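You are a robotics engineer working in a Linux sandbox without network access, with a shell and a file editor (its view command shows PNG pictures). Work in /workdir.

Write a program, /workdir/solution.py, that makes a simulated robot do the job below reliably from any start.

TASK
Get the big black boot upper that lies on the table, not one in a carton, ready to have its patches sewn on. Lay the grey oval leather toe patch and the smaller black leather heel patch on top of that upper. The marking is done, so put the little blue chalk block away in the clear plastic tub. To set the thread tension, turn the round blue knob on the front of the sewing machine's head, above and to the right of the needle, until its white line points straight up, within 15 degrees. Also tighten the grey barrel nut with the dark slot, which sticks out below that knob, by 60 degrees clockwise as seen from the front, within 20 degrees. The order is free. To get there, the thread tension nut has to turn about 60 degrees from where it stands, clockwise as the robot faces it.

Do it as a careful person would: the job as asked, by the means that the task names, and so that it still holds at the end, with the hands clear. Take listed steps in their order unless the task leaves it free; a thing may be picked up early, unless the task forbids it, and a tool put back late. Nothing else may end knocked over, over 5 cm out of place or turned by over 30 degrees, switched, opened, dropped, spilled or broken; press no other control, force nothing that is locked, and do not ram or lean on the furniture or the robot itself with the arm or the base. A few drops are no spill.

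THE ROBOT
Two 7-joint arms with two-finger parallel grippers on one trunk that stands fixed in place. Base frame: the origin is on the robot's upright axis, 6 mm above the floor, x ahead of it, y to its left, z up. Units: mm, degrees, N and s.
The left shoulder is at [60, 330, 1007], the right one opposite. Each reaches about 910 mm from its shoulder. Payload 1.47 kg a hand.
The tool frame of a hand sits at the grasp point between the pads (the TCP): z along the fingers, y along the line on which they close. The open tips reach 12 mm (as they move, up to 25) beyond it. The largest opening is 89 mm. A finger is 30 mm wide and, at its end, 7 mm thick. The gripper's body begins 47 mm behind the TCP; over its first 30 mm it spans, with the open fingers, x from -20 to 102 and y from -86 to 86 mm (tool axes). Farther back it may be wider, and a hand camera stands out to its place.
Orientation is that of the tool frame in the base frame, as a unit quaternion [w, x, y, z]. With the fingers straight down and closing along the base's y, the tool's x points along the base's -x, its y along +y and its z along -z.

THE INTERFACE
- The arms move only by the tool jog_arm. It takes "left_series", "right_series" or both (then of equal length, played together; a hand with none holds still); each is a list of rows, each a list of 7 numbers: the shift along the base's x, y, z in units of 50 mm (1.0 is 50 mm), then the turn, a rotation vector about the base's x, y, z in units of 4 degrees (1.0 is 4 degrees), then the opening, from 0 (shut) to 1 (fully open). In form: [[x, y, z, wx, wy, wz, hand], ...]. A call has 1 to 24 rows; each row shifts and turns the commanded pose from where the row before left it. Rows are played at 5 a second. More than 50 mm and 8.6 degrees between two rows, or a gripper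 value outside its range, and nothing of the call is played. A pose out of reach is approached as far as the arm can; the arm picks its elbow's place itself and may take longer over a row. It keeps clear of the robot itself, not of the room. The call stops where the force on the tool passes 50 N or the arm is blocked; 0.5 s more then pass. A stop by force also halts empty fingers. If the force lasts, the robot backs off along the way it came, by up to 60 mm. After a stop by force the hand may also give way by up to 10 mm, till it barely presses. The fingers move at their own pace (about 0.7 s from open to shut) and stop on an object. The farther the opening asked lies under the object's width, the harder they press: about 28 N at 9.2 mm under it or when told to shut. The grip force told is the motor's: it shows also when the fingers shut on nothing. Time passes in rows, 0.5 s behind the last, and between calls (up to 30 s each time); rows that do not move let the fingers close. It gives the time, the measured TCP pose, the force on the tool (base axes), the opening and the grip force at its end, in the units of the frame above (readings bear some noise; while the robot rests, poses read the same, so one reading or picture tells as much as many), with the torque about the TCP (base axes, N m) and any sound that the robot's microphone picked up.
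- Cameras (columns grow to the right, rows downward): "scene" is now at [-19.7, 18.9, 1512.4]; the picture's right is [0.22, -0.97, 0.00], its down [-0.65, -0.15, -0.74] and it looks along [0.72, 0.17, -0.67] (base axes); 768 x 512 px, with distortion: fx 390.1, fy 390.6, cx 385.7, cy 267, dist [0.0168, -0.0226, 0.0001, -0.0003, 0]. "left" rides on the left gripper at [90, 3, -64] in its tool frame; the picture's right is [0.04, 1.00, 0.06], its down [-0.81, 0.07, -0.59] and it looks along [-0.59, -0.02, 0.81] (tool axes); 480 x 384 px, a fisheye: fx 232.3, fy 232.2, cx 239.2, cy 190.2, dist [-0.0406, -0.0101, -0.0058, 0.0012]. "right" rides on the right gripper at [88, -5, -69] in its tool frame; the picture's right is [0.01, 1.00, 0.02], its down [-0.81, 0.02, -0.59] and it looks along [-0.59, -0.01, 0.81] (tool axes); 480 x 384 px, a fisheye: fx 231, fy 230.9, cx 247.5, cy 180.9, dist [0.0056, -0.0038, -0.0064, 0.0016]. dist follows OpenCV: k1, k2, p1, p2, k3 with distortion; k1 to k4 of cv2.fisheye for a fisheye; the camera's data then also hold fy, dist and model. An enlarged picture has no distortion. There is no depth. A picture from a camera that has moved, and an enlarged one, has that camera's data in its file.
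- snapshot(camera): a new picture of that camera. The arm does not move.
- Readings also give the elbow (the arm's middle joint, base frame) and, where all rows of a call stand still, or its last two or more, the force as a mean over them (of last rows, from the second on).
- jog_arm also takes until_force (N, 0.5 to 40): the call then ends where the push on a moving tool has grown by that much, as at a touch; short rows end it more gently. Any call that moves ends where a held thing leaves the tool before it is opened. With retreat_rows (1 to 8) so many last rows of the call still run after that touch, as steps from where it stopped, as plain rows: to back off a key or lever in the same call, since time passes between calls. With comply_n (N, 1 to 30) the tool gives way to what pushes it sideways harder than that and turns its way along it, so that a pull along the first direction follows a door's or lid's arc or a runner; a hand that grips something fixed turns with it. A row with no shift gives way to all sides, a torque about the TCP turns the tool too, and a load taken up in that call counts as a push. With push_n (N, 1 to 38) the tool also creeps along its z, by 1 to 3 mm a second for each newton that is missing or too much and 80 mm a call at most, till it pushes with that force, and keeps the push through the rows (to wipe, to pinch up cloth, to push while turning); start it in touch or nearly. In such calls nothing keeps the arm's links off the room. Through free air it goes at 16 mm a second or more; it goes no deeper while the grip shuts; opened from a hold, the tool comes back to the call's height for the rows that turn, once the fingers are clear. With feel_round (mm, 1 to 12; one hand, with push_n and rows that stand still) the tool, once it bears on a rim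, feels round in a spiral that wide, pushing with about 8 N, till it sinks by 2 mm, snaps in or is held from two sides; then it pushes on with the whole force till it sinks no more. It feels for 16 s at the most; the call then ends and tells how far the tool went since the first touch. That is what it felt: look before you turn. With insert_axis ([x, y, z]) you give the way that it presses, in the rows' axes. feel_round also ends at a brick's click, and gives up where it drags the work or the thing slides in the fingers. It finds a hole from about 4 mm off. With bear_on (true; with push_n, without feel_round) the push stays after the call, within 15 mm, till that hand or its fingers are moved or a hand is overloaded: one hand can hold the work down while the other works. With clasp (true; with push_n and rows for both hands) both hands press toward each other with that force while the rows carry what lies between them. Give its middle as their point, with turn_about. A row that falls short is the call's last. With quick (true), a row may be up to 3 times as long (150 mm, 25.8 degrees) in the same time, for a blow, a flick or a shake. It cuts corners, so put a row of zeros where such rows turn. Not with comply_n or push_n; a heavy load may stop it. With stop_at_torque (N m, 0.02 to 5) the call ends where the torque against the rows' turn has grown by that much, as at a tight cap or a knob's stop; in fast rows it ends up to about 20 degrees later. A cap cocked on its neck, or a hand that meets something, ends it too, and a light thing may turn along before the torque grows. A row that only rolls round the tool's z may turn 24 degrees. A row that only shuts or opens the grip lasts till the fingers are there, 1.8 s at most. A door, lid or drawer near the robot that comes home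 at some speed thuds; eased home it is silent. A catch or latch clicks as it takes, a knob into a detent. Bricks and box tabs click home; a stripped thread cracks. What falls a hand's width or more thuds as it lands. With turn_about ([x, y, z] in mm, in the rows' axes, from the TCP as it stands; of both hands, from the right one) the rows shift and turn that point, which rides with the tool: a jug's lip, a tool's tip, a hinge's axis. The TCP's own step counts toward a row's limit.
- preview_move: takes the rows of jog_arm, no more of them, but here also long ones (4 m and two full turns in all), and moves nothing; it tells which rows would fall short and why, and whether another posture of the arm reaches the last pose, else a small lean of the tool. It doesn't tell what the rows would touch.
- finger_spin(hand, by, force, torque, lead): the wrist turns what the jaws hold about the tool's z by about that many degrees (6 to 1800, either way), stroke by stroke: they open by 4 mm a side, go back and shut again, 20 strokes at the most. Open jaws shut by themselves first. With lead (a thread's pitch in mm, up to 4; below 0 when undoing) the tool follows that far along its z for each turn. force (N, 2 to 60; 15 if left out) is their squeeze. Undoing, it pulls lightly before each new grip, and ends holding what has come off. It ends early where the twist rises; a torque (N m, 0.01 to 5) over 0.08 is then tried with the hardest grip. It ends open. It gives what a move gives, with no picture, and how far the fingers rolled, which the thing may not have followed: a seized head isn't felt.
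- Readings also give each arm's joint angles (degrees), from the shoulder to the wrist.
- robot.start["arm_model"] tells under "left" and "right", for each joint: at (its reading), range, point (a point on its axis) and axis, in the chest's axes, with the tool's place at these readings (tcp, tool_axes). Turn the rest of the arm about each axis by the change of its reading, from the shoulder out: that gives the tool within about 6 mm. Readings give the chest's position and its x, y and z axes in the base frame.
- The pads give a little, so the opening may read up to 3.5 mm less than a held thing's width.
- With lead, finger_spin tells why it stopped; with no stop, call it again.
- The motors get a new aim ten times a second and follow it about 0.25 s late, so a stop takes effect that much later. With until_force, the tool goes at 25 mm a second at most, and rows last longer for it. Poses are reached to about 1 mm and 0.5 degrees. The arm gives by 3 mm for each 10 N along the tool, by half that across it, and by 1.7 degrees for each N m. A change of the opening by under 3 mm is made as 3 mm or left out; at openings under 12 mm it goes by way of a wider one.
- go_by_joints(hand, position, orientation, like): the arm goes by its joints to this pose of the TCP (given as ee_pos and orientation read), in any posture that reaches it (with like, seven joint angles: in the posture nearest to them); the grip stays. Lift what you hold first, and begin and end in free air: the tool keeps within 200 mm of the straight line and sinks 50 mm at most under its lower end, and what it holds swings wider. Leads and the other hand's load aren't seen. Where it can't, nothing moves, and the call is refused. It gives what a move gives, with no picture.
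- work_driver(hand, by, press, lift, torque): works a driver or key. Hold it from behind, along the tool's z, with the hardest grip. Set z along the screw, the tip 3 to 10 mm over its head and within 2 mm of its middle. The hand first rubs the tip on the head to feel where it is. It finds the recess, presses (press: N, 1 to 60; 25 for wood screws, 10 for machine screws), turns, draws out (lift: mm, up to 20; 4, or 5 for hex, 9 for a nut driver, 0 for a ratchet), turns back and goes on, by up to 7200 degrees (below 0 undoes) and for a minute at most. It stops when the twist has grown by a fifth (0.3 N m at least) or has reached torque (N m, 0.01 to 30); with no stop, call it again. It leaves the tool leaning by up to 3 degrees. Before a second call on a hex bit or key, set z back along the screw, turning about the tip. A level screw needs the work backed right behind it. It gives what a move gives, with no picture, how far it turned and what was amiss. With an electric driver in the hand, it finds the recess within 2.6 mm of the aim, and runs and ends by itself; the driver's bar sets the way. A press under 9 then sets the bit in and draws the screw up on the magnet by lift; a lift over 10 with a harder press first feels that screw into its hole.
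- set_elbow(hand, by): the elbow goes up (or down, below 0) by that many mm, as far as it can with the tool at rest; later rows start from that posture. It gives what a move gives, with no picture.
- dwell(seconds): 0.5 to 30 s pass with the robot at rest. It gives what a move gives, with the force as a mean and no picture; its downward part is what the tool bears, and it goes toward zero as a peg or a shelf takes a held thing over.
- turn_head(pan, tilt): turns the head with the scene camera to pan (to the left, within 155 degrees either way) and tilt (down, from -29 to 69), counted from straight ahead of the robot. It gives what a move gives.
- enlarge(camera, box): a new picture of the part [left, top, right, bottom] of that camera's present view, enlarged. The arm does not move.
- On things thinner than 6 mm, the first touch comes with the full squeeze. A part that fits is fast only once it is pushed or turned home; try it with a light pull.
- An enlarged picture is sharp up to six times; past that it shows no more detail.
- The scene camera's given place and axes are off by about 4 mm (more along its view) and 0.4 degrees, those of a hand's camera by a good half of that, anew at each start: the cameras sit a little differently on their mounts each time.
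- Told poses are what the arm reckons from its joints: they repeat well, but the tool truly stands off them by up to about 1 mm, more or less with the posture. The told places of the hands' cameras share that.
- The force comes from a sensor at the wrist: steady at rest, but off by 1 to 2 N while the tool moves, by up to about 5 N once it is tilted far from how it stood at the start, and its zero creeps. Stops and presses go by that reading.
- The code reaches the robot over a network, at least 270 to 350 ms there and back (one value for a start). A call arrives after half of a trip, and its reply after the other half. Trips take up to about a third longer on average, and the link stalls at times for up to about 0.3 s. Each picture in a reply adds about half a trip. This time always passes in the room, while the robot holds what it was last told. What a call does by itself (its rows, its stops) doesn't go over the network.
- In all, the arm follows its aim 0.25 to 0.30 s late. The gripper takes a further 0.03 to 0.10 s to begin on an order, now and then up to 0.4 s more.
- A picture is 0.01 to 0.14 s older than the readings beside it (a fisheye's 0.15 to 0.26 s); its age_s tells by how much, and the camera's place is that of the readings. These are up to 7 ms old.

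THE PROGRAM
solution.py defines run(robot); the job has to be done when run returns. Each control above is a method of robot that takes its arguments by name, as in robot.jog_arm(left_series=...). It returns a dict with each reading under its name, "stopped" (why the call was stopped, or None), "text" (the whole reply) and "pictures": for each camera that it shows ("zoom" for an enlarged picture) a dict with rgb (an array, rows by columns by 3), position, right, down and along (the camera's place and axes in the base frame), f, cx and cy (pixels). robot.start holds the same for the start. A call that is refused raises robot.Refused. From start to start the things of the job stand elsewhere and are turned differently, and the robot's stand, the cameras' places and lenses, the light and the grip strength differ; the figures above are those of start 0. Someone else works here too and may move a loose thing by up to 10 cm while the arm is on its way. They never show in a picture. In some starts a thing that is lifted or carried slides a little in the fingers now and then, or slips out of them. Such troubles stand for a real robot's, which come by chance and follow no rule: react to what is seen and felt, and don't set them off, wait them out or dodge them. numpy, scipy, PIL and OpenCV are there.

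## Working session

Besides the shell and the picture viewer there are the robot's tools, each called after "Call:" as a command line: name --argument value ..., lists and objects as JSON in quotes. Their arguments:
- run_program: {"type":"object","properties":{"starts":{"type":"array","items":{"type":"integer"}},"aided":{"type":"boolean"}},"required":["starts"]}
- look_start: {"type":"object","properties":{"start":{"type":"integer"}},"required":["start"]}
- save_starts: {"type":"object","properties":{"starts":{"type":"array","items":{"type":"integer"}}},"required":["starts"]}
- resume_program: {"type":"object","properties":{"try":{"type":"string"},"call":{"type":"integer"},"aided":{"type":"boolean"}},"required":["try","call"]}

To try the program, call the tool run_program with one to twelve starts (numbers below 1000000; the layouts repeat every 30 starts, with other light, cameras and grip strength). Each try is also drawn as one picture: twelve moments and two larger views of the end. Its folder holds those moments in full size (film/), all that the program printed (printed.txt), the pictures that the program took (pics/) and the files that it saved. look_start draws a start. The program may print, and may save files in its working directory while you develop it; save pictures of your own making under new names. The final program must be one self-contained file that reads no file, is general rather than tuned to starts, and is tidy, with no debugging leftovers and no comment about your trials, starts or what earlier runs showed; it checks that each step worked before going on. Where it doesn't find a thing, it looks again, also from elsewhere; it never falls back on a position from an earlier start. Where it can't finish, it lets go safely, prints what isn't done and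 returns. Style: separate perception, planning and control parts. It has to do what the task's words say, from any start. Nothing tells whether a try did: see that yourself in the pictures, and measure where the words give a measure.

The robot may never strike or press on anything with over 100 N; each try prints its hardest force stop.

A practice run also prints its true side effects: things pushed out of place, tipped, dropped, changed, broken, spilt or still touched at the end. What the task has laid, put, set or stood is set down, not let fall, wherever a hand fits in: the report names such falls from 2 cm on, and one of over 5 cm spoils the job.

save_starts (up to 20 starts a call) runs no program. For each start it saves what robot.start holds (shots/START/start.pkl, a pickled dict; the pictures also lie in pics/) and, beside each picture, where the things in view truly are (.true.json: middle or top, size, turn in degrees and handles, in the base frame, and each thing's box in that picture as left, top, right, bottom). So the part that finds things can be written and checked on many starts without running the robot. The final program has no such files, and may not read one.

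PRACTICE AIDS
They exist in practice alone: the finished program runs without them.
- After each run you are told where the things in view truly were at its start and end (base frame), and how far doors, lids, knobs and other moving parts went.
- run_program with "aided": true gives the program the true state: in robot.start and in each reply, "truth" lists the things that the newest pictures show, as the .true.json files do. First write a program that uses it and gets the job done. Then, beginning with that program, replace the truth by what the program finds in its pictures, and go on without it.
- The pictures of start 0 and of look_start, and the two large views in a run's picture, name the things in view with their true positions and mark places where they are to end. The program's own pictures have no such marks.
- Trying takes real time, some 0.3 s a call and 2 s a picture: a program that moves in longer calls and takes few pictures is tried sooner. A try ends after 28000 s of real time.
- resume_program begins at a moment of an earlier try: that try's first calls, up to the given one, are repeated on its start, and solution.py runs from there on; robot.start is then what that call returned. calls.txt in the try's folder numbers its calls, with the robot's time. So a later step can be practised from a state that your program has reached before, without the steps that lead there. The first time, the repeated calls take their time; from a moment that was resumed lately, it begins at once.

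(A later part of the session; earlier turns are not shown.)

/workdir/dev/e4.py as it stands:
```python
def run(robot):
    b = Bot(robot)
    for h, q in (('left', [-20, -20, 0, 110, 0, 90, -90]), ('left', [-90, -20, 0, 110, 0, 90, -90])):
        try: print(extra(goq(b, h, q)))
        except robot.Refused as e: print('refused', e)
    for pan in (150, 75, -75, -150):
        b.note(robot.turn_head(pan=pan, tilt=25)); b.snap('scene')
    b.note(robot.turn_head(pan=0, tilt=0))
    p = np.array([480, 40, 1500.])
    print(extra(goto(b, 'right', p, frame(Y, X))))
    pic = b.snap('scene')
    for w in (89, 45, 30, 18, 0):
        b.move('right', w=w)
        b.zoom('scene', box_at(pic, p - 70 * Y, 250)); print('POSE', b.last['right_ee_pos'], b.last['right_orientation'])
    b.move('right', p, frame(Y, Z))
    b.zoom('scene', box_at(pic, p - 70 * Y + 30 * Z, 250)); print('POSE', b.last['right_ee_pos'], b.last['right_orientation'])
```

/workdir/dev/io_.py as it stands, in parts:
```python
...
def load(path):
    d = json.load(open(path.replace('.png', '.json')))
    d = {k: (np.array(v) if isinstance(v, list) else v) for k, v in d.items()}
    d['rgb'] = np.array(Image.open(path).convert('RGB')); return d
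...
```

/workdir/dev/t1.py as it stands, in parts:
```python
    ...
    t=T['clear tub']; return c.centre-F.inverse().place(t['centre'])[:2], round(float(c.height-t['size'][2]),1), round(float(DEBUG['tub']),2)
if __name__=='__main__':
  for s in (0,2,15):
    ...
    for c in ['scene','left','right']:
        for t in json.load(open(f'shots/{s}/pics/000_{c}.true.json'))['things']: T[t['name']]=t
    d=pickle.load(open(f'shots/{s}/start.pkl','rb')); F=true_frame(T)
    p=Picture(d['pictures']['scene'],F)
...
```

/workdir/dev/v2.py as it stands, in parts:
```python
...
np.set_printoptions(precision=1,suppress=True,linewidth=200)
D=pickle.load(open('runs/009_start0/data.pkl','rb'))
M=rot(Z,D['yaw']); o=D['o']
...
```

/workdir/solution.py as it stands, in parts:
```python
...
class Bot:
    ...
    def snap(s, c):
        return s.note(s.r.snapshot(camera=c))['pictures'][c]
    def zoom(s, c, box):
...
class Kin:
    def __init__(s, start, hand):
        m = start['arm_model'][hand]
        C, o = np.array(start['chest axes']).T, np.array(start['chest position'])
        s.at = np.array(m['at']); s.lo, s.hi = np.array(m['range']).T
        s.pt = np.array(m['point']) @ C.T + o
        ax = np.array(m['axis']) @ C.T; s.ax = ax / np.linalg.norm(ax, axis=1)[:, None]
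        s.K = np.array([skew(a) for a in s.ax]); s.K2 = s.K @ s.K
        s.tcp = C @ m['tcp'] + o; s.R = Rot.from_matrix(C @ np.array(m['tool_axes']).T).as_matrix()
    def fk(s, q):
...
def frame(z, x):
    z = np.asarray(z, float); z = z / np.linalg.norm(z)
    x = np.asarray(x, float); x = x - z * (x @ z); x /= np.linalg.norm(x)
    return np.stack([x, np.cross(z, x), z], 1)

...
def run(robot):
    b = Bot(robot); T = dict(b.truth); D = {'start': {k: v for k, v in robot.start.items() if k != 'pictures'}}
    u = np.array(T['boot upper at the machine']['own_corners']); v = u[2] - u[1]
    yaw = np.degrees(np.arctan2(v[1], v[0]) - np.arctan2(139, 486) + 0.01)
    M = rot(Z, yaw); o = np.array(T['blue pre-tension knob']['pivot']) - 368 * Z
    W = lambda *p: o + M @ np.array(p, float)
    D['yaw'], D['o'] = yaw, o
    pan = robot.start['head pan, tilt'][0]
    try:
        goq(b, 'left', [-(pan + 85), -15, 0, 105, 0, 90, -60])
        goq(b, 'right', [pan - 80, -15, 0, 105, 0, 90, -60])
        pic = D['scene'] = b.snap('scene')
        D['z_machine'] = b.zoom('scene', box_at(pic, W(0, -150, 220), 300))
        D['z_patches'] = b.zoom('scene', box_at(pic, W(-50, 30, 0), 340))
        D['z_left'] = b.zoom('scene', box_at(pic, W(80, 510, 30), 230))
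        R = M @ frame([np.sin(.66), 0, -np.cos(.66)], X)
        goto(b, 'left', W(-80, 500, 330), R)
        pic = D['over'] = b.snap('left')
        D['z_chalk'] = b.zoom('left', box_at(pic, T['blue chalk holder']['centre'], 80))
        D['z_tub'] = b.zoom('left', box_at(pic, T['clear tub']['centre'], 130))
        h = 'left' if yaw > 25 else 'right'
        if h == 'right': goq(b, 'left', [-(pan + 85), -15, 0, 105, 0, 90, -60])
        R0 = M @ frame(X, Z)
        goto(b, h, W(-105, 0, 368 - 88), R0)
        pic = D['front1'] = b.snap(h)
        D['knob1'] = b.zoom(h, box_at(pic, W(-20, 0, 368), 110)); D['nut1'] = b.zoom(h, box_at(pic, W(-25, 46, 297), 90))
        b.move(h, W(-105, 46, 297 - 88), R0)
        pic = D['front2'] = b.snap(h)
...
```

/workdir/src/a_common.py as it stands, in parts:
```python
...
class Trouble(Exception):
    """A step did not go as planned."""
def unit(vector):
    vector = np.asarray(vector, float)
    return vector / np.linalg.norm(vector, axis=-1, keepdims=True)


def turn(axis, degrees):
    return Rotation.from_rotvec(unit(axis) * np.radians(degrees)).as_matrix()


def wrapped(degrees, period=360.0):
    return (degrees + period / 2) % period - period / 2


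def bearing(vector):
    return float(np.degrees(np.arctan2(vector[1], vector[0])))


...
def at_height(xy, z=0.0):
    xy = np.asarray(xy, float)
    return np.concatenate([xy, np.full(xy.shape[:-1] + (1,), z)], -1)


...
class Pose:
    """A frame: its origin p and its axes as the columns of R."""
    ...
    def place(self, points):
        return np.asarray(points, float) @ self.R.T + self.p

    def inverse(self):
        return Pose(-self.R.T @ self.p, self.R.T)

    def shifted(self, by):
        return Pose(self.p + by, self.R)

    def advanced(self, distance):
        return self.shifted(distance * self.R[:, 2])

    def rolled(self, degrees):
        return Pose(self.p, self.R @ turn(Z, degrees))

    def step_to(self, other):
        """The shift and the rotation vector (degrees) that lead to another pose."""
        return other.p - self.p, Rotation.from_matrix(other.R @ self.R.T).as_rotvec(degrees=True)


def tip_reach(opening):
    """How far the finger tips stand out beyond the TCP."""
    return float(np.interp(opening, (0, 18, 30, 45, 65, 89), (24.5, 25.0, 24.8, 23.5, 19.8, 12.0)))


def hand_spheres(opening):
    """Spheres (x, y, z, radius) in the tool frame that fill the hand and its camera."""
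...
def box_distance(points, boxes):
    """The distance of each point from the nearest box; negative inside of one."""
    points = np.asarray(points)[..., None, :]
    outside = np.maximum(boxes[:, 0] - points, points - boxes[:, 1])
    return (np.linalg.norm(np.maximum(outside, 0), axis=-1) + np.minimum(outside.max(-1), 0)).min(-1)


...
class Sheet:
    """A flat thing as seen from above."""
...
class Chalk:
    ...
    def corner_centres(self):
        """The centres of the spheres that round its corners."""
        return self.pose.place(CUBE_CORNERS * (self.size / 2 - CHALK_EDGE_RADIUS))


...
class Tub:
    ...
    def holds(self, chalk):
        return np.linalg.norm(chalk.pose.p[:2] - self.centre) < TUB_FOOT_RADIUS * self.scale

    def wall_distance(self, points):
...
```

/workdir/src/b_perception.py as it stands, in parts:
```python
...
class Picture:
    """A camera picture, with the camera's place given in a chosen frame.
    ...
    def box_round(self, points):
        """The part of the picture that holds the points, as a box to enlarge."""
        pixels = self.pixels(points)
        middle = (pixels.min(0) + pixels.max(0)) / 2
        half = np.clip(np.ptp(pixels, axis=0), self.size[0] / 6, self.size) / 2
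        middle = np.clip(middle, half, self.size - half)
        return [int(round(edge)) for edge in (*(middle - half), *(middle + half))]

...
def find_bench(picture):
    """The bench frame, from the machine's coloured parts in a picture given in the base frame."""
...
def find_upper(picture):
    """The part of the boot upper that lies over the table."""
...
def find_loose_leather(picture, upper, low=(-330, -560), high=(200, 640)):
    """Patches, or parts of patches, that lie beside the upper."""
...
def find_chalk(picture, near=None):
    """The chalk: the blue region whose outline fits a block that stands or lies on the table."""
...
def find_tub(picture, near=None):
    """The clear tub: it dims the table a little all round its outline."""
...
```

```bash
cd /workdir && cat > src/c_planning.py <<'E'
# =============================================================================
# Planning
# =============================================================================

JOINT_MARGIN = np.array([8, 8, 8, 35, 8, 6, 6])     # keeps the elbow a little bent, too
STAND_OFF = 55.0            # from the finger tips to a control that is being looked at
LONGEST_STROKE = 80.0
PINCH_OPENING = 45.0
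HOVER_HEIGHT = 135.0        # of the TCP over the table, for looking and for carrying
RELEASE_GAP = 7.0           # how much wider the fingers open inside the tub
# The flat panel beside the upper's buckles, along and across the upper from its middle.
PATCH_SEATS = ((-26.0, -27.0), (-106.0, -37.0))


class Arm:
    """The kinematics of one arm in the base frame. Postures come as rows of seven angles."""

    def __init__(self, readings, hand):
        model = readings["arm_model"][hand]
        chest = Pose(np.array(readings["chest position"]), np.array(readings["chest axes"]).T)
        self.known_posture = np.array(model["at"])
        self.low, self.high = np.array(model["range"]).T
        self.points = chest.place(model["point"])
        self.axes = unit(np.array(model["axis"]) @ chest.R.T)
        self.tool = chest @ Pose(np.array(model["tcp"]), np.array(model["tool_axes"]).T)
        self.shoulder = self.points[0]

    def forward(self, postures):
        """The tool's places and axes, and each joint's place and axis."""
        changes = np.radians(np.atleast_2d(postures) - self.known_posture)
        rotation, shift, points, axes = np.tile(np.eye(3), (len(changes), 1, 1)), 0, [], []
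        for change, point, axis in zip(changes.T, self.points, self.axes):
            points.append(rotation @ point + shift)
            axes.append(rotation @ axis)
            rotation = rotation @ Rotation.from_rotvec(np.outer(change, axis)).as_matrix()
            shift = points[-1] - rotation @ point
        return rotation @ self.tool.p + shift, rotation @ self.tool.R, np.stack(points, 1), np.stack(axes, 1)

    def pose_at(self, posture):
        places, rotations, _, _ = self.forward(posture)
        return Pose(places[0], rotations[0])

    def swing_for(self, heading):
        """The shoulder's angle that points the arm this way."""
        return wrapped(heading * np.sign(self.axes[0, 2]))

    def margins(self, postures):
        return np.minimum(postures - self.low - JOINT_MARGIN, self.high - 5 - postures)

    def settle(self, pose, postures, rounds, free=(1,) * 7):
        """Lead each posture to the pose by the least motion; also tells which arrive."""
        for _ in range(rounds):
            places, rotations, points, axes = self.forward(postures)
            twist = Rotation.from_matrix(pose.R @ rotations.transpose(0, 2, 1)).as_rotvec()
            error = np.hstack([(pose.p - places) / 300, twist])
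            arrived = np.abs(error).max(1) < 2e-3
            if arrived.all():
                break
            effect = np.concatenate([np.cross(axes, places[:, None] - points) / 300, axes], 2)
            effect *= np.array(free)[:, None]
            damped = effect.transpose(0, 2, 1) @ effect + 1e-3 * np.eye(6)
            change = np.degrees(effect @ np.linalg.solve(damped, error[..., None]))[..., 0]
            postures = postures + change / np.maximum(np.abs(change).max(1, keepdims=True) / 25, 1)
        return postures, arrived

    def postures_for(self, pose):
        """Postures that reach the pose, with the elbow and the wrist on various sides."""
        swing = self.swing_for(bearing(pose.advanced(-250).p - self.shoulder))
        seeds = np.array([(swing - elbow, 10, elbow, 110, *wrist, 0) for elbow in (0, -25, 25, -50, 50)
                          for wrist in ((0, 60), (0, -40), (100, 60), (-100, 60))], float)
        postures, arrived = self.settle(pose, seeds, 40, free=(1, 1, 0, 1, 1, 1, 1))
        return wrapped(postures[arrived])


@dataclass(frozen=True)
class Plan:
    """A hand, the posture in which it begins, and the poses that it then can pass in turn."""
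    hand: str
    posture: np.ndarray
    poses: list
    opening: float


def pointing_down(heading, lean=0.0):
    """Tool axes with the camera toward the heading and the finger tips leaning toward it."""
    return turn(Z, heading) @ turn(Y, -lean) @ np.diag([1.0, -1.0, -1.0])


def poses_along(poses, step=40.0, degrees=12.0):
    yield poses[0]
    for start, end in zip(poses, poses[1:]):
        shift, twist = start.step_to(end)
        count = int(max(np.linalg.norm(shift) / step, np.linalg.norm(twist) / degrees)) + 1
        for share in np.arange(1, count + 1) / count:
            yield Pose(start.p + share * shift, Rotation.from_rotvec(share * twist, degrees=True).as_matrix() @ start.R)


def hover_over(pose):
    """The pose drawn back along the fingers to the height for looking and carrying."""
    return pose.advanced((HOVER_HEIGHT - pose.p[2]) / pose.R[2, 2])


def patch_seats(upper):
    return [upper.centre + turn(Z, upper.heading)[:2, :2] @ seat for seat in PATCH_SEATS]


class Planner:
    """Chooses grips, postures and ways that the arms can reach and that keep clear of the room."""

    def __init__(self, readings):
        self.arms = {hand: Arm(readings, hand) for hand in HANDS}
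        self.bench = self.upper = self.tub = None

    def shoulder(self, hand):
        return self.bench.inverse().place(self.arms[hand].shoulder)

    def resting_posture(self, hand, work_heading, folded=False):
        """Beside the robot, out of the head camera's sight of the work."""
        heading = np.clip(work_heading + (105 if hand == "left" else -90), -165, 165)
        return np.array([self.arms[hand].swing_for(heading),
                         *((-20, 0, 90, 0, 110, -90) if folded else (30, 0, 65, 0, 110, -60))])

    # --- clearance

    def hand_clearance(self, poses, opening):
        """The least gap between the hand and the machine or the tub, on a way through the poses."""
        spheres = hand_spheres(opening)
        points = np.array([pose.place(spheres[:, :3]) for pose in poses_along(poses, 15, 8)])
        gaps = box_distance(points, MACHINE_BOXES)
        if self.tub:
            gaps = np.minimum(gaps, self.tub.wall_distance(points))
        return (gaps - spheres[:, 3]).min()

    def link_clearance(self, hand, postures):
        """For each posture, the least gap between the arm's links and the room or the robot's body."""
        joints = self.arms[hand].forward(postures)[2]
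        points = np.linspace(joints[:, 3], joints[:, 4], 6, axis=1)
        room = box_distance(self.bench.inverse().place(points), np.vstack([MACHINE_BOXES, TABLE_BOXES]))
        return np.minimum(room, box_distance(points, BODY_BOXES)).min(1) - 70

    def travel_clearance(self, hand, postures):
        """For each posture, the least gap to anything, the loose things on the table included."""
        places, rotations, _, _ = self.arms[hand].forward(postures)
        spheres = np.array([(0, -40, -10, 40), (0, 40, -10, 40), (0, -50, -65, 42), (0, 50, -65, 42),
                            (0, 0, -130, 58), (0, 0, -210, 58), (85, 0, -82, 32)], float)
        points = places[:, None] + spheres[:, :3] @ rotations.transpose(0, 2, 1)
        boxes = np.vstack([MACHINE_BOXES, CONTROL_BOXES, TABLE_BOXES + 90 * Z])
        gaps = np.minimum(box_distance(self.bench.inverse().place(points), boxes), box_distance(points, BODY_BOXES))
        gaps = np.minimum(gaps, np.linalg.norm((points - self.arms[hand].shoulder)[..., :2], axis=-1) - 90)
        return np.minimum((gaps - spheres[:, 3]).min(1), self.link_clearance(hand, postures))

    # --- postures and routes

    def best_posture(self, hand, poses, present):
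        """The cost and the posture from which the arm passes all poses most easily, or None."""
        arm = self.arms[hand]
        way = [self.bench @ pose for pose in poses_along(poses)]
        nearby, arrived = arm.settle(way[0], present[None], 12)
        first = postures = np.vstack([nearby[arrived], arm.postures_for(way[0])])
        strain = np.zeros(len(first))
        for pose in way:
            if not len(postures):
                return None
            moved, arrived = arm.settle(pose, postures, 8)
            margins = arm.margins(moved)
            good = arrived & (margins.min(1) > 0) & (np.abs(moved - postures).max(1) < 40)
            good &= self.link_clearance(hand, moved) > 10
            wrist_locked = 10 / (np.abs(moved[:, 5]) + 10)
            strain = np.maximum(strain, (10 / (np.abs(margins) + 10)).sum(1) + wrist_locked)
            first, postures, strain = first[good], moved[good], strain[good]
        if not len(first):
            return None
        costs = strain + np.abs(first[:, 2]) / 250 + np.minimum(np.abs(first - present).max(1), 60) / 200
        return costs.min(), first[costs.argmin()]

    def choose(self, options, postures):
        """The cheapest Plan among options (penalty, hand, poses, opening, least gap of the hand)."""
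        best_cost, best = np.inf, None
        for penalty, hand, poses, opening, gap in sorted(options, key=lambda option: option[0]):
            if penalty + 0.7 > best_cost:
                break
            found = self.hand_clearance(poses, opening) >= gap and self.best_posture(hand, poses, postures[hand])
            if found and penalty + found[0] < best_cost:
                best_cost, best = penalty + found[0], Plan(hand, found[1], poses, opening)
        if best is None:
            raise Trouble("no arm can reach it safely")
        return best

    def route(self, hand, start, goal):
        """Postures, the goal last, between which the joints may simply move together."""
        needed = min(35, *self.travel_clearance(hand, np.array([start, goal]))) - 3

        def is_free(*postures):
            for a, b in zip(postures, postures[1:]):
                steps = np.linspace(a, b, int(np.abs(b - a).max() / 3) + 2)
                from_ends = np.minimum(np.abs(steps - start).max(1), np.abs(steps - goal).max(1))
                if (self.travel_clearance(hand, steps) < np.minimum(needed + from_ends / 2, 35)).any():
                    return False
            return True

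        if is_free(start, goal):
            return [goal]
        arm, random = self.arms[hand], np.random.default_rng(0)
        detours = start + (goal - start) * random.random((400, 7))
        detours[:, :4] += random.normal((0, -15, 0, 0), (30, 20, 0, 20), (400, 4))
        detours = np.clip(detours, arm.low + JOINT_MARGIN, arm.high - 10)
        for detour in sorted(detours, key=lambda d: np.abs(d - start)[:4].sum() + np.abs(d - goal)[:4].sum()):
            if is_free(start, detour, goal):
                return [detour, goal]
        raise Trouble("there is no free way for the arm")

    def legs(self, hand, start, goal):
        """Cut a joint motion into legs along which the tool runs nearly straight."""
        places = self.arms[hand].forward(np.linspace(start, goal, 9))[0]
        bulge = np.linalg.norm(places - np.linspace(places[0], places[-1], 9), axis=1).max()
        if bulge < 130 and places[:, 2].min() > places[[0, -1], 2].min() - 30:
            return [goal]
        return self.legs(hand, start, (start + goal) / 2) + self.legs(hand, (start + goal) / 2, goal)

    # --- the knob and the nut

    def plan_turning(self, face, opening, postures):
        """Its first pose stands off the control's face on its axis, in the middle of a stroke."""
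        options = []
        for hand, roll in itertools.product(HANDS, (0, -45, 45, -90, 90, 180)):
            away = Pose(face - (STAND_OFF + tip_reach(opening)) * X, np.array([Z, -Y, X]).T).rolled(roll)
            there, half = away.advanced(STAND_OFF + 15), LONGEST_STROKE / 2
            poses = [away, away.rolled(-half), there.rolled(-half), there.rolled(half), away.rolled(half)]
            options.append((abs(roll) / 300, hand, poses, opening, -np.inf))
        return self.choose(options, postures)

    # --- the patches

    def ways_onto_seat(self, hand, seat):
        """Penalties and poses with the finger tips on a seat, at about the upper's height."""
        outward = bearing(seat - self.shoulder(hand)[:2])
        for askew, side, lean in itertools.product((0, -20, 20, -40, 40), (0, 180), (10, 20, 30, 40)):
            heading = self.upper.heading + askew
            axes = pointing_down(heading + side, -lean if side else lean)
            pose = Pose(at_height(seat, UPPER_HEIGHT / 2), axes).advanced(-tip_reach(0))
            yield abs(askew) / 100 + lean / 40 + abs(wrapped(heading - outward)) / 1000, pose

    def plan_feeling(self, seat, postures):
        """Its poses: over the seat, and down on it."""
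        return self.choose([(penalty, hand, [pose.shifted(60 * Z), pose.shifted(-30 * Z)], 0.0, 15)
                            for hand in HANDS for penalty, pose in self.ways_onto_seat(hand, seat)], postures)

    def plan_patch(self, patch, seat, postures):
        """Its poses: over the patch, on it, over it, beside the seat, over the seat, and down on it."""
        options = []
        for askew, side in itertools.product((0, -12, 12, -24, 24, -45, 45, 90), (0, 180)):
            pinch = Pose(at_height(patch.centre, tip_reach(PINCH_OPENING)),
                         pointing_down(patch.heading + 90 + askew + side))
            hover = hover_over(pinch)
            if self.hand_clearance([hover, pinch], PINCH_OPENING) < 6:
                continue
            for hand in HANDS:
                for penalty, down in self.ways_onto_seat(hand, seat):
                    over = down.shifted((HOVER_HEIGHT - down.p[2]) * Z)
                    beside = over.shifted(min(hover.p[0] - over.p[0], 0) * X)
                    twist = np.linalg.norm(hover.step_to(over)[1])
                    options.append((penalty + abs(askew) / 60 + twist / 150, hand,
                                    [hover, pinch, hover, beside, over, down], PINCH_OPENING, 6))
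        return self.choose(options, postures)

    # --- the chalk

    def plan_overview(self, spot, postures):
        """Its pose lets a hand's camera look down on the table round a spot."""
        return self.choose([(abs(heading) / 100, hand, [Pose(at_height(spot - (160, 0), 330), pointing_down(heading, 38))],
                             FULL_OPENING, 40) for hand in HANDS for heading in (0, -30, 30)], postures)

    def way_into_tub(self, axes, held, width):
        """Poses from over the rim to as deep as the hand fits, and how high the chalk then is over the floor."""
        corners = np.c_[held.corner_centres(), np.full(8, CHALK_EDGE_RADIUS)]
        spheres = np.vstack([hand_spheres(width + RELEASE_GAP), corners])
        points, radii = spheres[:, :3] @ axes.T, spheres[:, 3]
        on_floor = at_height(self.tub.centre - (axes @ held.pose.p)[:2], -(points[:, 2] - radii).min())
        sideways = np.outer(np.arange(-20, 21, 2), np.cross(Z, axes[:, 1]))
        way = []
        for height in np.arange(self.tub.height - 5, -2, -2):
            places = on_floor + height * Z + sideways
            gaps = (self.tub.wall_distance(places[:, None] + points) - radii).min(1)
            if way and gaps.max() < 2:
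                break
            way.append(Pose(places[gaps.argmax()], axes))
        return [way[0].shifted(22 * Z), way[0], way[len(way) // 2], way[-1]], way[-1].p[2] - on_floor[2]

    def ways_into_tub(self, hand, held, width):
        """Penalties and ways into the tub, leaning no more than the arm's reach calls for."""
        outward = bearing(self.tub.centre - self.shoulder(hand)[:2])
        ways = []
        for lean in range(0, 61, 5):
            poses, fall = self.way_into_tub(pointing_down(outward, lean), held, width)
            if all(self.within_reach(hand, pose) for pose in poses):
                ways.append((fall / 30 + lean / 100, poses))
            if len(ways) == 2:
                break
        return ways

    def within_reach(self, hand, pose):
        arm = self.arms[hand]
        return (arm.margins(arm.postures_for(self.bench @ pose))[:, 3] > 5).any()

    def chalk_grips(self, chalk):
        """Penalties, poses and widths of grips that leave half of the chalk standing out of the fingers."""
        heading = bearing(chalk.pose.R[:, 0])
        for quarter, askew, lean in itertools.product(range(4), (0, -15, 15), range(-30, 51, 10)):
            width = chalk.size[1 - quarter % 2]
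            height = max(chalk.pose.p[2], 4 + FINGER_WIDTH / 2 * abs(np.sin(np.radians(lean))))
            tips = Pose(at_height(chalk.pose.p[:2], height), pointing_down(heading + 90 * quarter + askew, lean))
            yield abs(lean) / 40 + abs(askew) / 20 + width / 30, tips.advanced(-tip_reach(width)), width

    def plan_chalk_grip(self, chalk, postures):
        """Its poses: over the chalk, and round it. Only a hand that reaches the tub takes it."""
        hand = min(HANDS, key=lambda hand: np.linalg.norm(self.tub.centre - self.shoulder(hand)[:2]))
        return self.choose([(penalty, hand, [hover_over(grip), grip], width + 24, 7)
                            for penalty, grip, width in self.chalk_grips(chalk)], postures)

    def plan_chalk_release(self, hand, pose, held, width, posture):
        """Poses from the hand's present one to over the tub, and the way into it."""
        arm = self.arms[hand]
        for _, way in self.ways_into_tub(hand, held, width):
            shift, twist = pose.step_to(way[0])
            halfway = Pose(pose.p + shift / 2, Rotation.from_rotvec(twist / 2, degrees=True).as_matrix() @ pose.R)
            for carry in ([way[0]], [halfway.rolled(180), way[0]]):
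                postures, passes = posture[None], True
                for step in poses_along([pose, *carry, *way[1:]]):
                    postures, arrived = arm.settle(self.bench @ step, postures, 8)
                    passes &= arrived[0] and arm.margins(postures).min() > -4
                if passes:
                    return carry, way
        raise Trouble("the tub is out of reach")


E
cat > src/d_control.py <<'E'
# =============================================================================
# Control
# =============================================================================

BASE = Pose(np.zeros(3), np.eye(3))
MOST_ROWS = 24


class Rig:
    """The robot, with poses given in a chosen frame."""

    def __init__(self, robot):
        self.robot, self.readings, self.frame = robot, dict(robot.start), BASE
        self.openings = {hand: self.width(hand) for hand in HANDS}

    def call(self, tool, **arguments):
        try:
            reply = getattr(self.robot, tool)(**arguments)
        except self.robot.Refused as refusal:
            raise Trouble(f"{tool} was refused: {refusal}") from refusal
        self.readings.update(reply)
        return reply

    # --- readings

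    def pose(self, hand):
        axes = Rotation.from_quat(np.roll(self.readings[f"{hand}_orientation"], -1)).as_matrix()
        return self.frame.inverse() @ Pose(np.array(self.readings[f"{hand}_ee_pos"]), axes)

    def postures(self):
        return {hand: np.array(self.readings[f"{hand}_joint angles"]) for hand in HANDS}

    def width(self, hand):
        return self.readings[f"{hand}_grip_width"]

    def is_holding(self, hand):
        return self.openings[hand] == 0 and self.width(hand) > 2

    # --- pictures

    def picture(self, camera, data):
        if camera not in HANDS:
            return Picture(data, self.frame)
        spheres = hand_spheres(self.width(camera))
        return Picture(data, self.frame, np.c_[self.pose(camera).place(spheres[:, :3]), spheres[:, 3]])

    def look(self, camera):
        return self.picture(camera, self.call("snapshot", camera=camera)["pictures"][camera])

    def enlarge(self, camera, box):
        return self.picture(camera, self.call("enlarge", camera=camera, box=box)["pictures"]["zoom"])

    def look_closely(self, camera, middle, half_size):
        return self.enlarge(camera, self.look(camera).box_round(middle + CUBE_CORNERS * half_size))

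    # --- motions

    def row(self, hand, shift=np.zeros(3), twist=np.zeros(3)):
        return [*(shift / 50).tolist(), *(twist / 4).tolist(), min(self.openings[hand] / FULL_OPENING, 1.0)]

    def rows_through(self, hand, poses, step, degrees):
        way = list(poses_along([self.pose(hand), *poses], step, degrees))
        return [self.row(hand, *start.step_to(end)) for start, end in zip(way, way[1:])] + [self.row(hand)]

    def play(self, hand, rows, **options):
        """Play the rows; tells why they were stopped, if they were."""
        for first in range(0, len(rows), MOST_ROWS):
            stopped = self.call("jog_arm", **{f"{hand}_series": rows[first:first + MOST_ROWS]}, **options)["stopped"]
            if stopped:
                return stopped
        return None

    def check_arrival(self, hand, pose, stopped):
        shift, twist = self.pose(hand).step_to(pose)
        if stopped or np.linalg.norm(shift) > 5 or np.linalg.norm(twist) > 4:
            raise Trouble(stopped or f"the {hand} hand fell short of its aim")

    def move(self, hand, *poses, step=30.0, degrees=7.0, **options):
        """Go straight from pose to pose."""
        self.check_arrival(hand, poses[-1], self.play(hand, self.rows_through(hand, poses, step, degrees), **options))

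    def creep(self, hand, *poses, force=4.0, step=4.0):
        """Go slowly and stop at a touch; tells whether there was one."""
        return bool(self.play(hand, self.rows_through(hand, poses, step, 3.0), until_force=force))

    def swing(self, hand, pose, posture):
        """Go by the joints to a pose that is given in the base frame."""
        orientation = np.roll(Rotation.from_matrix(pose.R).as_quat(), 1)
        reply = self.call("go_by_joints", hand=hand, position=pose.p.tolist(), orientation=orientation.tolist(),
                          like=posture.tolist())
        self.check_arrival(hand, self.frame.inverse() @ pose, reply["stopped"])

    def set_fingers(self, hand, opening, step=FULL_OPENING, **options):
        start, rows = self.width(hand), []
        for between in np.linspace(start, opening, int(abs(opening - start) / step) + 2)[1:]:
            self.openings[hand] = float(between)
            rows.append(self.row(hand))
        self.play(hand, rows + [self.row(hand)] * 2, **options)


E
cat > src/e_job.py <<'E'
# =============================================================================
# The job
# =============================================================================

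NUT_TURN = 60.0
ANGLE_TOLERANCE = 5.0
ATTEMPTS = 5


class Job:
    def __init__(self, robot):
        self.rig, self.planner = Rig(robot), Planner(robot.start)
        self.work_heading = robot.start["head pan, tilt"][0]
        self.head_bench = None      # the bench frame as the head camera sees it
        self.bare_upper = None      # a picture of the upper before any patch lies on it
        self.slot_at_first = None
        self.seat_heights = {}

    # --- getting about

    def set_bench(self, bench):
        self.rig.frame = self.planner.bench = bench

    def swing_through(self, hand, postures):
        for posture in postures:
            for leg in self.planner.legs(hand, self.rig.postures()[hand], posture):
                self.rig.swing(hand, self.planner.arms[hand].pose_at(leg), leg)

    def rest(self, *hands):
        for hand in hands:
            present, goal = self.rig.postures()[hand], self.planner.resting_posture(hand, self.work_heading)
            if np.abs(goal - present).max() > 20:
                self.swing_through(hand, self.planner.route(hand, present, goal))

    def begin(self, plan):
        """Bring the plan's hand to its first pose, with the other hand out of the way."""
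        self.rest(*(hand for hand in HANDS if hand != plan.hand))
        present = self.rig.postures()[plan.hand]
        if np.abs(plan.posture - present).max() > 10:
            self.swing_through(plan.hand, self.planner.route(plan.hand, present, plan.posture))
        self.rig.openings[plan.hand] = plan.opening
        self.rig.move(plan.hand, plan.poses[0])

    def find_workplace(self):
        """Clear the view, then find the sewing machine, looking round if need be."""
        for hand in HANDS:
            self.swing_through(hand, [self.planner.resting_posture(hand, self.work_heading, folded)
                                      for folded in (True, False)])
        for aside, tilt in ((0, 42), (-25, 35), (25, 35), (-70, 40), (70, 40)):
            self.rig.call("turn_head", pan=float(np.clip(self.work_heading + aside, -150, 150)), tilt=tilt)
            picture = self.rig.look("scene")
            bench = find_bench(picture)
            if bench:
                marks = bench.place([point for _, point in LANDMARKS.values()])
                box = picture.box_round((marks[:, None] + 35 * CUBE_CORNERS).reshape(-1, 3))
                self.head_bench = find_bench(self.rig.enlarge("scene", box)) or bench
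                self.set_bench(self.head_bench)
                return
        raise Trouble("the sewing machine is not to be seen")

    # --- the knob and the nut

    def read_control(self, hand, face, read):
        reading = read(self.rig.look_closely(hand, face, (5, 40, 40)), face)
        if reading is None:
            raise Trouble("its mark is not to be seen")
        return reading

    def face_control(self, face, read):
        """Stand before a control. Gives the hand, its pose on the control's axis, the face and the angle.

        The camera's own error turns with the hand, so two looks at different rolls tell it from the
        control's place. A light touch then gives the depth.
        """
        plan = self.planner.plan_turning(face, 2 * KNOB_RADIUS + 16, self.rig.postures())
        self.begin(plan)
        hand, equations, seen = plan.hand, [], []
        for roll in (LONGEST_STROKE / 2, -LONGEST_STROKE / 2):
            self.rig.move(hand, plan.poses[0].rolled(roll))
            middle, angle = self.read_control(hand, face, read)
            equations.append(np.hstack([np.eye(2), self.rig.pose(hand).R[1:, :2]]))
            seen.append(middle[1:])
        y, z, *_ = np.linalg.solve(np.vstack(equations), np.concatenate(seen))
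        away = Pose(np.array([plan.poses[0].p[0], y, z]), plan.poses[0].R)
        probe = away.rolled(-LONGEST_STROKE / 2)
        self.rig.openings[hand] = 0.0
        self.rig.move(hand, probe.advanced(STAND_OFF - 30))
        if not self.rig.creep(hand, probe.advanced(STAND_OFF + 25), step=3.0):
            raise Trouble("it is not to be felt")
        touch = self.rig.pose(hand)
        face = np.array([touch.advanced(tip_reach(0)).p[0], y, z])
        self.rig.move(hand, touch.advanced(-20))
        return hand, Pose(face - (STAND_OFF + tip_reach(plan.opening)) * X, away.R), face, angle

    def turn_control(self, hand, away, degrees, depth):
        """One stroke: take the control so deep between the finger tips, turn it and let go."""
        degrees = float(np.clip(degrees, -LONGEST_STROKE, LONGEST_STROKE))
        opening = 2 * KNOB_RADIUS + 12
        grip = away.advanced(STAND_OFF + depth - 1.5)
        self.rig.openings[hand] = opening
        self.rig.move(hand, away.advanced(STAND_OFF - 10).rolled(-degrees / 2))
        if self.rig.creep(hand, grip.rolled(-degrees / 2)):
            raise Trouble("the fingers met something beside it")
        self.rig.set_fingers(hand, 0.0)
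        if not 15 < self.rig.width(hand) < opening - 5:
            raise Trouble("the fingers missed it")
        self.rig.play(hand, self.rig.rows_through(hand, [self.rig.pose(hand).rolled(degrees)], 30, 5),
                      stop_at_torque=1.2)
        self.rig.set_fingers(hand, opening)
        self.rig.move(hand, Pose(away.p, self.rig.pose(hand).R), step=20)

    def adjust_control(self, hand, away, face, angle, read, still_to_turn, depth):
        for _ in range(3):
            if abs(still_to_turn(angle)) > ANGLE_TOLERANCE:
                self.turn_control(hand, away, still_to_turn(angle), depth)
                _, angle = self.read_control(hand, face, read)
        self.rig.move(hand, Pose(away.p, self.rig.pose(hand).R))
        if abs(still_to_turn(angle)) > ANGLE_TOLERANCE:
            raise Trouble(f"it is still {still_to_turn(angle):.0f} degrees off")

    def set_knob(self):
        hand, away, face, angle = self.face_control(KNOB_FACE, read_knob)
        self.set_bench(self.rig.frame @ Pose(face - KNOB_FACE, np.eye(3)))
        self.adjust_control(hand, away.shifted(KNOB_FACE - face), KNOB_FACE, angle, read_knob, lambda line: -line, 11)

    def tighten_nut(self):
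        hand, away, face, angle = self.face_control(NUT_FACE, read_nut)
        if self.slot_at_first is None:
            self.slot_at_first = angle
        self.adjust_control(hand, away, face, angle, read_nut,
                            lambda slot: wrapped(self.slot_at_first + NUT_TURN - slot, 180), 14)

    # --- the patches

    def survey_leather(self):
        """With the arms out of sight: the patches beside the upper, and those on it."""
        self.rest(*HANDS)
        picture = Picture(self.rig.call("snapshot", camera="scene")["pictures"]["scene"], self.head_bench)
        upper = self.planner.upper = self.planner.upper or find_upper(picture)
        if upper is None:
            raise Trouble("the boot upper is not to be seen")
        box = picture.box_round(at_height(upper.centre - (60, 20), 20) + CUBE_CORNERS * (150, 170, 20))
        close_up = Picture(self.rig.call("enlarge", camera="scene", box=box)["pictures"]["zoom"], self.head_bench)
        self.bare_upper = self.bare_upper or close_up
        return find_loose_leather(picture, upper), []

    def feel_seat(self, seat):
        """How high the upper is at a seat."""
        plan = self.planner.plan_feeling(seat, self.rig.postures())
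        self.begin(plan)
        if not self.rig.creep(plan.hand, plan.poses[1], force=3.0):
            raise Trouble("the upper is not to be felt")
        spheres = hand_spheres(0)
        height = (self.rig.pose(plan.hand).place(spheres[:, :3])[:, 2] - spheres[:, 3]).min()
        self.rig.move(plan.hand, plan.poses[0])
        return height

    def move_patch(self, patch, seat, seat_height):
        for _ in range(3):
            plan = self.planner.plan_patch(patch, seat, self.rig.postures())
            self.begin(plan)
            seen = find_loose_leather(self.rig.look(plan.hand), self.planner.upper, patch.centre - 170, patch.centre + 170)
            if not seen:
                raise Trouble("the patch is no longer there")
            expected, patch = patch, min(seen, key=lambda sheet: np.linalg.norm(sheet.centre - patch.centre))
            if np.linalg.norm(patch.centre - expected.centre) < 10:
                break
        hand, (hover, pinch, _, beside, over, down) = plan.hand, plan.poses
        pinch = pinch.shifted(at_height(patch.centre - expected.centre))
        self.rig.move(hand, pinch.shifted(18 * Z))
        if not self.rig.creep(hand, pinch.shifted(-12 * Z), force=3.0, step=2.5):
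            raise Trouble("the table is not to be felt")
        self.rig.look(hand)
        self.rig.set_fingers(hand, 0.0, step=5.0, push_n=5)
        self.rig.move(hand, hover, step=15)
        if not self.rig.is_holding(hand):
            raise Trouble("the pinch missed the patch")
        hang = np.abs((patch.outline - pinch.p[:2]) @ pinch.R[:2, 1]).max() + 3 - tip_reach(0)
        release = down.shifted((seat_height - UPPER_HEIGHT / 2) * Z).advanced(-hang)
        self.rig.move(hand, beside, Pose(at_height(release.p[:2], over.p[2]), over.R))
        self.rig.move(hand, release, step=10)
        self.rig.look(hand)
        self.rig.set_fingers(hand, 70.0, step=12.0)
        self.rig.move(hand, hover_over(release), step=20)
        self.rig.look(hand)

    def lay_patches(self):
        loose, laid = self.survey_leather()
        seats = patch_seats(self.planner.upper)
        heights = [self.feel_seat(seat) for seat in seats]
        print("heights", seats, heights)
        for seat, height in zip(seats, heights):
            patch = min(loose, key=lambda sheet: np.linalg.norm(sheet.centre - seat))
            self.move_patch(patch, seat, height)
            loose, laid = self.survey_leather()

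    # --- the chalk

    def sight_chalk(self, hand, near):
        return find_chalk(self.rig.look_closely(hand, at_height(near, 15), (45, 45, 15)), near)

    def sight_tub(self, hand, near):
        return find_tub(self.rig.look_closely(hand, at_height(near, 40), (70, 70, 40)), near)

    def survey_chalk(self):
        """Look down on the table's left part until both the chalk and the tub have been seen."""
        chalk = tub = None
        for spot in ((80, 500), (170, 580), (0, 380)):
            plan = self.planner.plan_overview(np.array(spot, float), self.rig.postures())
            self.begin(plan)
            picture = self.rig.look(plan.hand)
            rough_chalk, rough_tub = find_chalk(picture), find_tub(picture)
            chalk = (rough_chalk and self.sight_chalk(plan.hand, rough_chalk.pose.p[:2])) or chalk
            tub = (rough_tub and self.sight_tub(plan.hand, rough_tub.centre)) or tub
            if chalk and tub:
                self.planner.tub = tub
                return chalk
        raise Trouble(f"the {'tub' if chalk else 'chalk'} is not to be seen")

    def pick_chalk(self, chalk):
        """Gives the hand that holds the chalk, and the chalk in that hand's frame."""
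        plan = self.planner.plan_chalk_grip(chalk, self.rig.postures())
        self.begin(plan)
        hand, (hover, grip) = plan.hand, plan.poses
        self.rig.move(hand, grip.advanced(-45))
        seen = self.sight_chalk(hand, chalk.pose.p[:2])
        if not seen or np.linalg.norm(seen.pose.p - chalk.pose.p) > 10:
            raise Trouble("the chalk has moved")
        grip = grip.shifted(at_height((seen.pose.p - chalk.pose.p)[:2]))
        if self.rig.creep(hand, grip.advanced(-35), grip, step=5.0):
            raise Trouble("the fingers met something beside the chalk")
        self.rig.set_fingers(hand, 0.0)
        if not self.rig.is_holding(hand):
            raise Trouble("the fingers missed the chalk")
        held = Chalk(self.rig.pose(hand).inverse() @ seen.pose, seen.size)
        self.rig.move(hand, hover, step=20)
        return hand, held

    def lower_chalk(self, hand, held):
        width = self.rig.width(hand)
        for _ in range(4):
            carry, way = self.planner.plan_chalk_release(hand, self.rig.pose(hand), held, width, self.rig.postures()[hand])
            self.rig.move(hand, *carry)
            picture, expected = self.rig.look(hand), self.planner.tub
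            tub = find_tub(picture, expected.centre) or find_tub(picture)
            if tub is None:
                raise Trouble("the tub is no longer there")
            self.planner.tub = tub
            if np.linalg.norm(tub.centre - expected.centre) < 6:
                break
        way = [pose.shifted(at_height(tub.centre - expected.centre)) for pose in way]
        self.rig.creep(hand, *way, force=3.0, step=5.0)
        self.rig.look(hand)
        self.rig.set_fingers(hand, width + RELEASE_GAP)
        self.rig.move(hand, *way[-2::-1], step=10)

    def put_chalk_away(self):
        chalk = self.survey_chalk()
        if not self.planner.tub.holds(chalk):
            self.lower_chalk(*self.pick_chalk(chalk))
            chalk = self.survey_chalk()
        if not self.planner.tub.holds(chalk):
            raise Trouble("the chalk lies beside the tub")


def run(robot):
    job = Job(robot)
    job.find_workplace()
    for step in (job.set_knob, job.tighten_nut, job.lay_patches, job.put_chalk_away):
        step()
    job.rest(*HANDS)
E
cat > dev/harness.py <<'E'


# ---------------------------------------------------------------- dev harness
import functools, time as _time, traceback as _tb, builtins as _bi
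np.set_printoptions(precision=1, suppress=True, linewidth=200)
_log = open('log.txt', 'w'); _S = {'truth': {}, 'n': 0}
def _L(*a): _bi.print(*a, file=_log, flush=True)
def print(*a): _bi.print(*a); _L('PRINT', *a)
def _fmt(v):
    if isinstance(v, Pose): return 'Pose(%s z%s x%s)' % (v.p, np.array2string(v.R[:, 2], precision=2), np.array2string(v.R[:, 0], precision=2))
    if isinstance(v, Sheet): return 'Sheet(%s h%.0f a%.0f)' % (v.centre, v.heading, v.area)
    if isinstance(v, Chalk): return 'Chalk(%s h%.0f %s)' % (v.pose.p, bearing(v.pose.R[:, 0]), v.size)
    if isinstance(v, Tub): return 'Tub(%s %.3f)' % (v.centre, v.scale)
    if isinstance(v, Plan): return 'Plan(%s q%s %s .. %s)' % (v.hand, np.round(v.posture), _fmt(v.poses[0]), _fmt(v.poses[-1]))
    if isinstance(v, (list, tuple)): return '[' + ', '.join(_fmt(x) for x in v) + ']'
    if isinstance(v, float): return '%.1f' % v
    return str(v)
def _wrap(f):
    @functools.wraps(f)
    def g(*a, **k):
        t = _time.process_time()
        try: r = f(*a, **k)
        except Trouble as e: _L('  !', f.__name__, 'TROUBLE', e); raise
        _L('  >', f.__name__, _fmt(r), '(%.1fs)' % (_time.process_time() - t), globals().get('DEBUG') or ''); globals().get('DEBUG', {}).clear(); return r
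    return g
for _n in list(globals()):
    if _n.startswith(('find_', 'read_')): globals()[_n] = _wrap(globals()[_n])
for _n in dir(Planner):
    if _n.startswith('plan_') or _n == 'route': setattr(Planner, _n, _wrap(getattr(Planner, _n)))
for _c in [c for c in list(globals().values()) if isinstance(c, type) and (c.__name__ in ('Job',) or c.__name__.endswith('Task'))]:
    for _n, _f in list(vars(_c).items()):
        if callable(_f) and not _n.startswith('_') and _n not in ('rest', 'begin', 'swing_through', 'set_bench') and not isinstance(_f, staticmethod): setattr(_c, _n, _wrap(_f))
_call = Rig.call
def _traced(self, tool, **a):
    _S['n'] += 1
    rep = _call(self, tool, **a)
    h = a.get('hand') or ('left' if 'left_series' in a else 'right' if 'right_series' in a else None)
    opts = {k: v for k, v in a.items() if not k.endswith('series') and k not in ('position', 'orientation', 'like', 'hand')}
    if h:
        ex = [l for l in rep['text'].split('\n') if not l.startswith(('left_', 'right_', 'chest', 'head', 'clock', 'truth')) and 'joints allow' not in l]
        _L('%d t=%.0f' % (_S['n'], rep['clock']), tool[:3], h[0], self.pose(h).p, 'F', rep[h + '_ft_force'], 'w', rep[h + '_grip_width'], 'q', np.round(rep[h + '_joint angles']).astype(int), opts or '', ' | '.join(ex)[:200])
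    else: _L('%d' % _S['n'], tool, opts)
    for t in rep.get('truth') or []:
        n = t['name']
        if any(w in n for w in ('patch', 'chalk', 'tub', 'knob', 'tension nut', 'at the machine')):
            key = (tuple(t['centre']), t.get('now'), t.get('lies_open'), t.get('tilt'))
            if _S['truth'].get(n) != key and self.frame is not BASE:
                _S['truth'][n] = key
                _L('     TRUE', n, self.frame.inverse().place(t['centre']), {k: t[k] for k in ('now', 'lies_open', 'yaw', 'tilt') if k in t}, np.round(self.frame.inverse().place(t['own_corners'])).astype(int).tolist() if 'patch' in n else '')
    return rep
Rig.call = _traced
_run = run
def run(robot):
    try: _run(robot)
    except Exception:
        _L(_tb.format_exc()); _bi.print('EXC', _tb.format_exc()[-300:])
E
cat > dev/build.sh <<'E'
#!/bin/bash
cd /workdir
if [ "$1" = final ]; then cat src/[a-e]_*.py > solution.py; else cat src/[a-e]_*.py dev/harness.py $1 > solution.py; fi
python3 -m py_compile solution.py
E
chmod +x dev/build.sh; dev/build.sh
cat > dev/t2.py <<'E'
import sys,json,pickle,time,glob; sys.path.insert(0,'dev')
exec(''.join(open(f).read() for f in sorted(glob.glob('src/[a-e]_*.py'))))
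np.set_printoptions(precision=0,suppress=True,linewidth=200)
def true_frame(T):
    u=np.array(T['boot upper at the machine']['own_corners']); v=u[2]-u[1]
    yaw=np.degrees(np.arctan2(v[1],v[0])-np.arctan2(139,486)+0.01)
    return Pose(np.array(T['blue pre-tension knob']['pivot'])-368*Z,turn(Z,yaw))
def shot(s):
    T={}
    for c in ['scene','left','right']:
        for t in json.load(open(f'shots/{s}/pics/000_{c}.true.json'))['things']: T[t['name']]=t
    return pickle.load(open(f'shots/{s}/start.pkl','rb')),T,true_frame(T)
def desc(p): return '(h%.0f l%.0f)'%(bearing(p.R[:,0]),np.degrees(np.arccos(min(1,-p.R[2,2]))))
if __name__=='__main__':
  D=pickle.load(open('runs/009_start0/data.pkl','rb')); upper=find_upper(Picture(D['scene'],true_frame(D['truth'])))
  for s in map(int,sys.argv[1:]):
    d,T,F=shot(s); I=F.inverse(); P=Planner(d); P.bench=F; P.upper=upper
    rest={h:P.resting_posture(h,d['head pan, tilt'][0]) for h in HANDS}
    def show(n,f):
        t=time.time()
        try:
            p=f(); r=P.route(p.hand,rest[p.hand],p.posture); print(s,n,p.hand,p.posture,desc(p.poses[0]),desc(p.poses[-1]),len(r),'%.1fs'%(time.time()-t)); return p
        except Trouble as e: print(s,n,'TROUBLE',e,'%.1fs'%(time.time()-t))
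    show('knob',lambda:P.plan_turning(KNOB_FACE,48,rest)); show('nut',lambda:P.plan_turning(NUT_FACE,48,rest))
    seats=patch_seats(upper)
    show('feel',lambda:P.plan_feeling(seats[0],rest))
    for n,y,seat in (('heel',-78,seats[0]),('toe',-230,seats[1])): show(n,lambda:P.plan_patch(Sheet(None,np.array([-104.,y]),90,5000),seat,rest))
    show('over',lambda:P.plan_overview(np.array([80.,500]),rest))
    t=T['clear tub']; P.tub=Tub(I.place(t['centre'])[:2],t['size'][2]/77); t=T['blue chalk holder']; c=Chalk(I@Pose(np.array(t['centre']),turn(Z,t['yaw'])),np.array(t['size']))
    p=show('chalk',lambda:P.plan_chalk_grip(c,rest))
    if p:
        t=time.time(); held=Chalk(p.poses[1].inverse()@c.pose,c.size)
        try:
            carry,way=P.plan_chalk_release(p.hand,p.poses[0],held,p.opening-24,p.posture); print(s,'tub',len(carry),desc(way[-1]),'w',p.opening-24,'fall %.0f'%(way[-1].place(held.corner_centres())[:,2].min()-3),'%.1fs'%(time.time()-t))
        except Trouble as e: print(s,'TROUBLE',e)
E
python3 dev/t2.py 0 4 10 15
```

```text
0 knob right [ 50.  19.   0. 120.  57. -65. -33.] (h0 l90) (h-90 l90) 2 0.3s
0 nut left [ 54.  32.   0. 116.  59. -71. -28.] (h0 l90) (h-90 l90) 2 0.6s
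0 feel left [ -3.  27.  25. 110. -78.  32. -83.] (h-164 l40) (h-164 l40) 1 0.2s
0 heel left [  41.   49.    0.   58.    0.   73. -138.] (h180 l0) (h-164 l30) 2 3.1s
0 toe right [ -39.   21.   50.  112.  -19.   56. -160.] (h180 l0) (h-164 l10) 2 1.8s
0 over left [-16. -11.   0. 125.  19.  30. -28.] (h0 l38) (h0 l38) 1 0.1s
0 chalk left [-16.  15.   0. 111.   0.  54. -45.] (h-30 l0) (h-30 l0) 1 0.1s
0 tub 1 (h7 l15) w 18.0 fall 12 0.1s
4 knob right [ 35.  15.   0. 125.  44. -59. -27.] (h0 l90) (h-90 l90) 2 0.3s
4 nut right [ 39.  27.   0. 121.  46. -67. -22.] (h0 l90) (h-90 l90) 2 0.6s
4 feel left [  27.   42.    0.   83.  -50.   33. -102.] (h-164 l40) (h-164 l40) 1 0.2s
4 heel right [ -10.   26.   25.   95.  -12.   61. -159.] (h180 l0) (h-164 l30) 2 3.1s
4 toe right [ -46.   31.   50.   98.  -26.   63. -153.] (h168 l0) (h-164 l10) 2 2.5s
4 over left [ -3.   1.   0. 111.   6.  31.  -9.] (h0 l38) (h0 l38) 1 0.1s
4 chalk left [-4. 31.  0. 86.  0. 63. 90.] (h96 l0) (h96 l0) 1 0.1s
4 tub 1 (h6 l20) w 17.0 fall 13 0.1s
10 knob left [ 71.  26.   0.  92. -98.  76.  74.] (h-90 l90) (h-90 l90) 2 0.7s
10 nut left [  70.   23.    0.  106. -101.   77.   86.] (h-90 l90) (h-90 l90) 2 0.5s
10 feel left [ 43.  25.   0. 109. -59.  41. -73.] (h-164 l40) (h-164 l40) 2 0.3s
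10 heel right [   6.   -4.    0.  135.   -0.   48. -153.] (h156 l0) (h-164 l30) 2 4.9s
10 toe right [-107.  -22.   89.  130.   27.   54.  142.] (h180 l0) (h-144 l10) 1 2.9s
10 over left [  8. -40.   0. 148. -12.  35.  19.] (h0 l38) (h0 l38) 1 0.1s
10 chalk left [ 3. 28.  0. 93. -0. 59. 47.] (h41 l0) (h41 l0) 1 0.1s
10 tub 1 (h-0 l25) w 18.0 fall 16 0.2s
15 knob TROUBLE there is no free way for the arm 0.8s
15 nut TROUBLE no arm can reach it safely 0.2s
15 feel left [-54. -13.   0. 157.  57.  15. 102.] (h156 l30) (h156 l30) 1 0.2s
15 heel TROUBLE there is no free way for the arm 7.7s
15 toe TROUBLE there is no free way for the arm 2.2s
15 over left [-110.  -22.    0.  131.   39.   56.  -76.] (h0 l38) (h0 l38) 1 0.1s
15 chalk left [-90.  -6.   0. 138.  -0.  48.  62.] (h100 l0) (h100 l0) 1 0.1s
15 tub 1 (h30 l10) w 17.0 fall 10 0.1s
```

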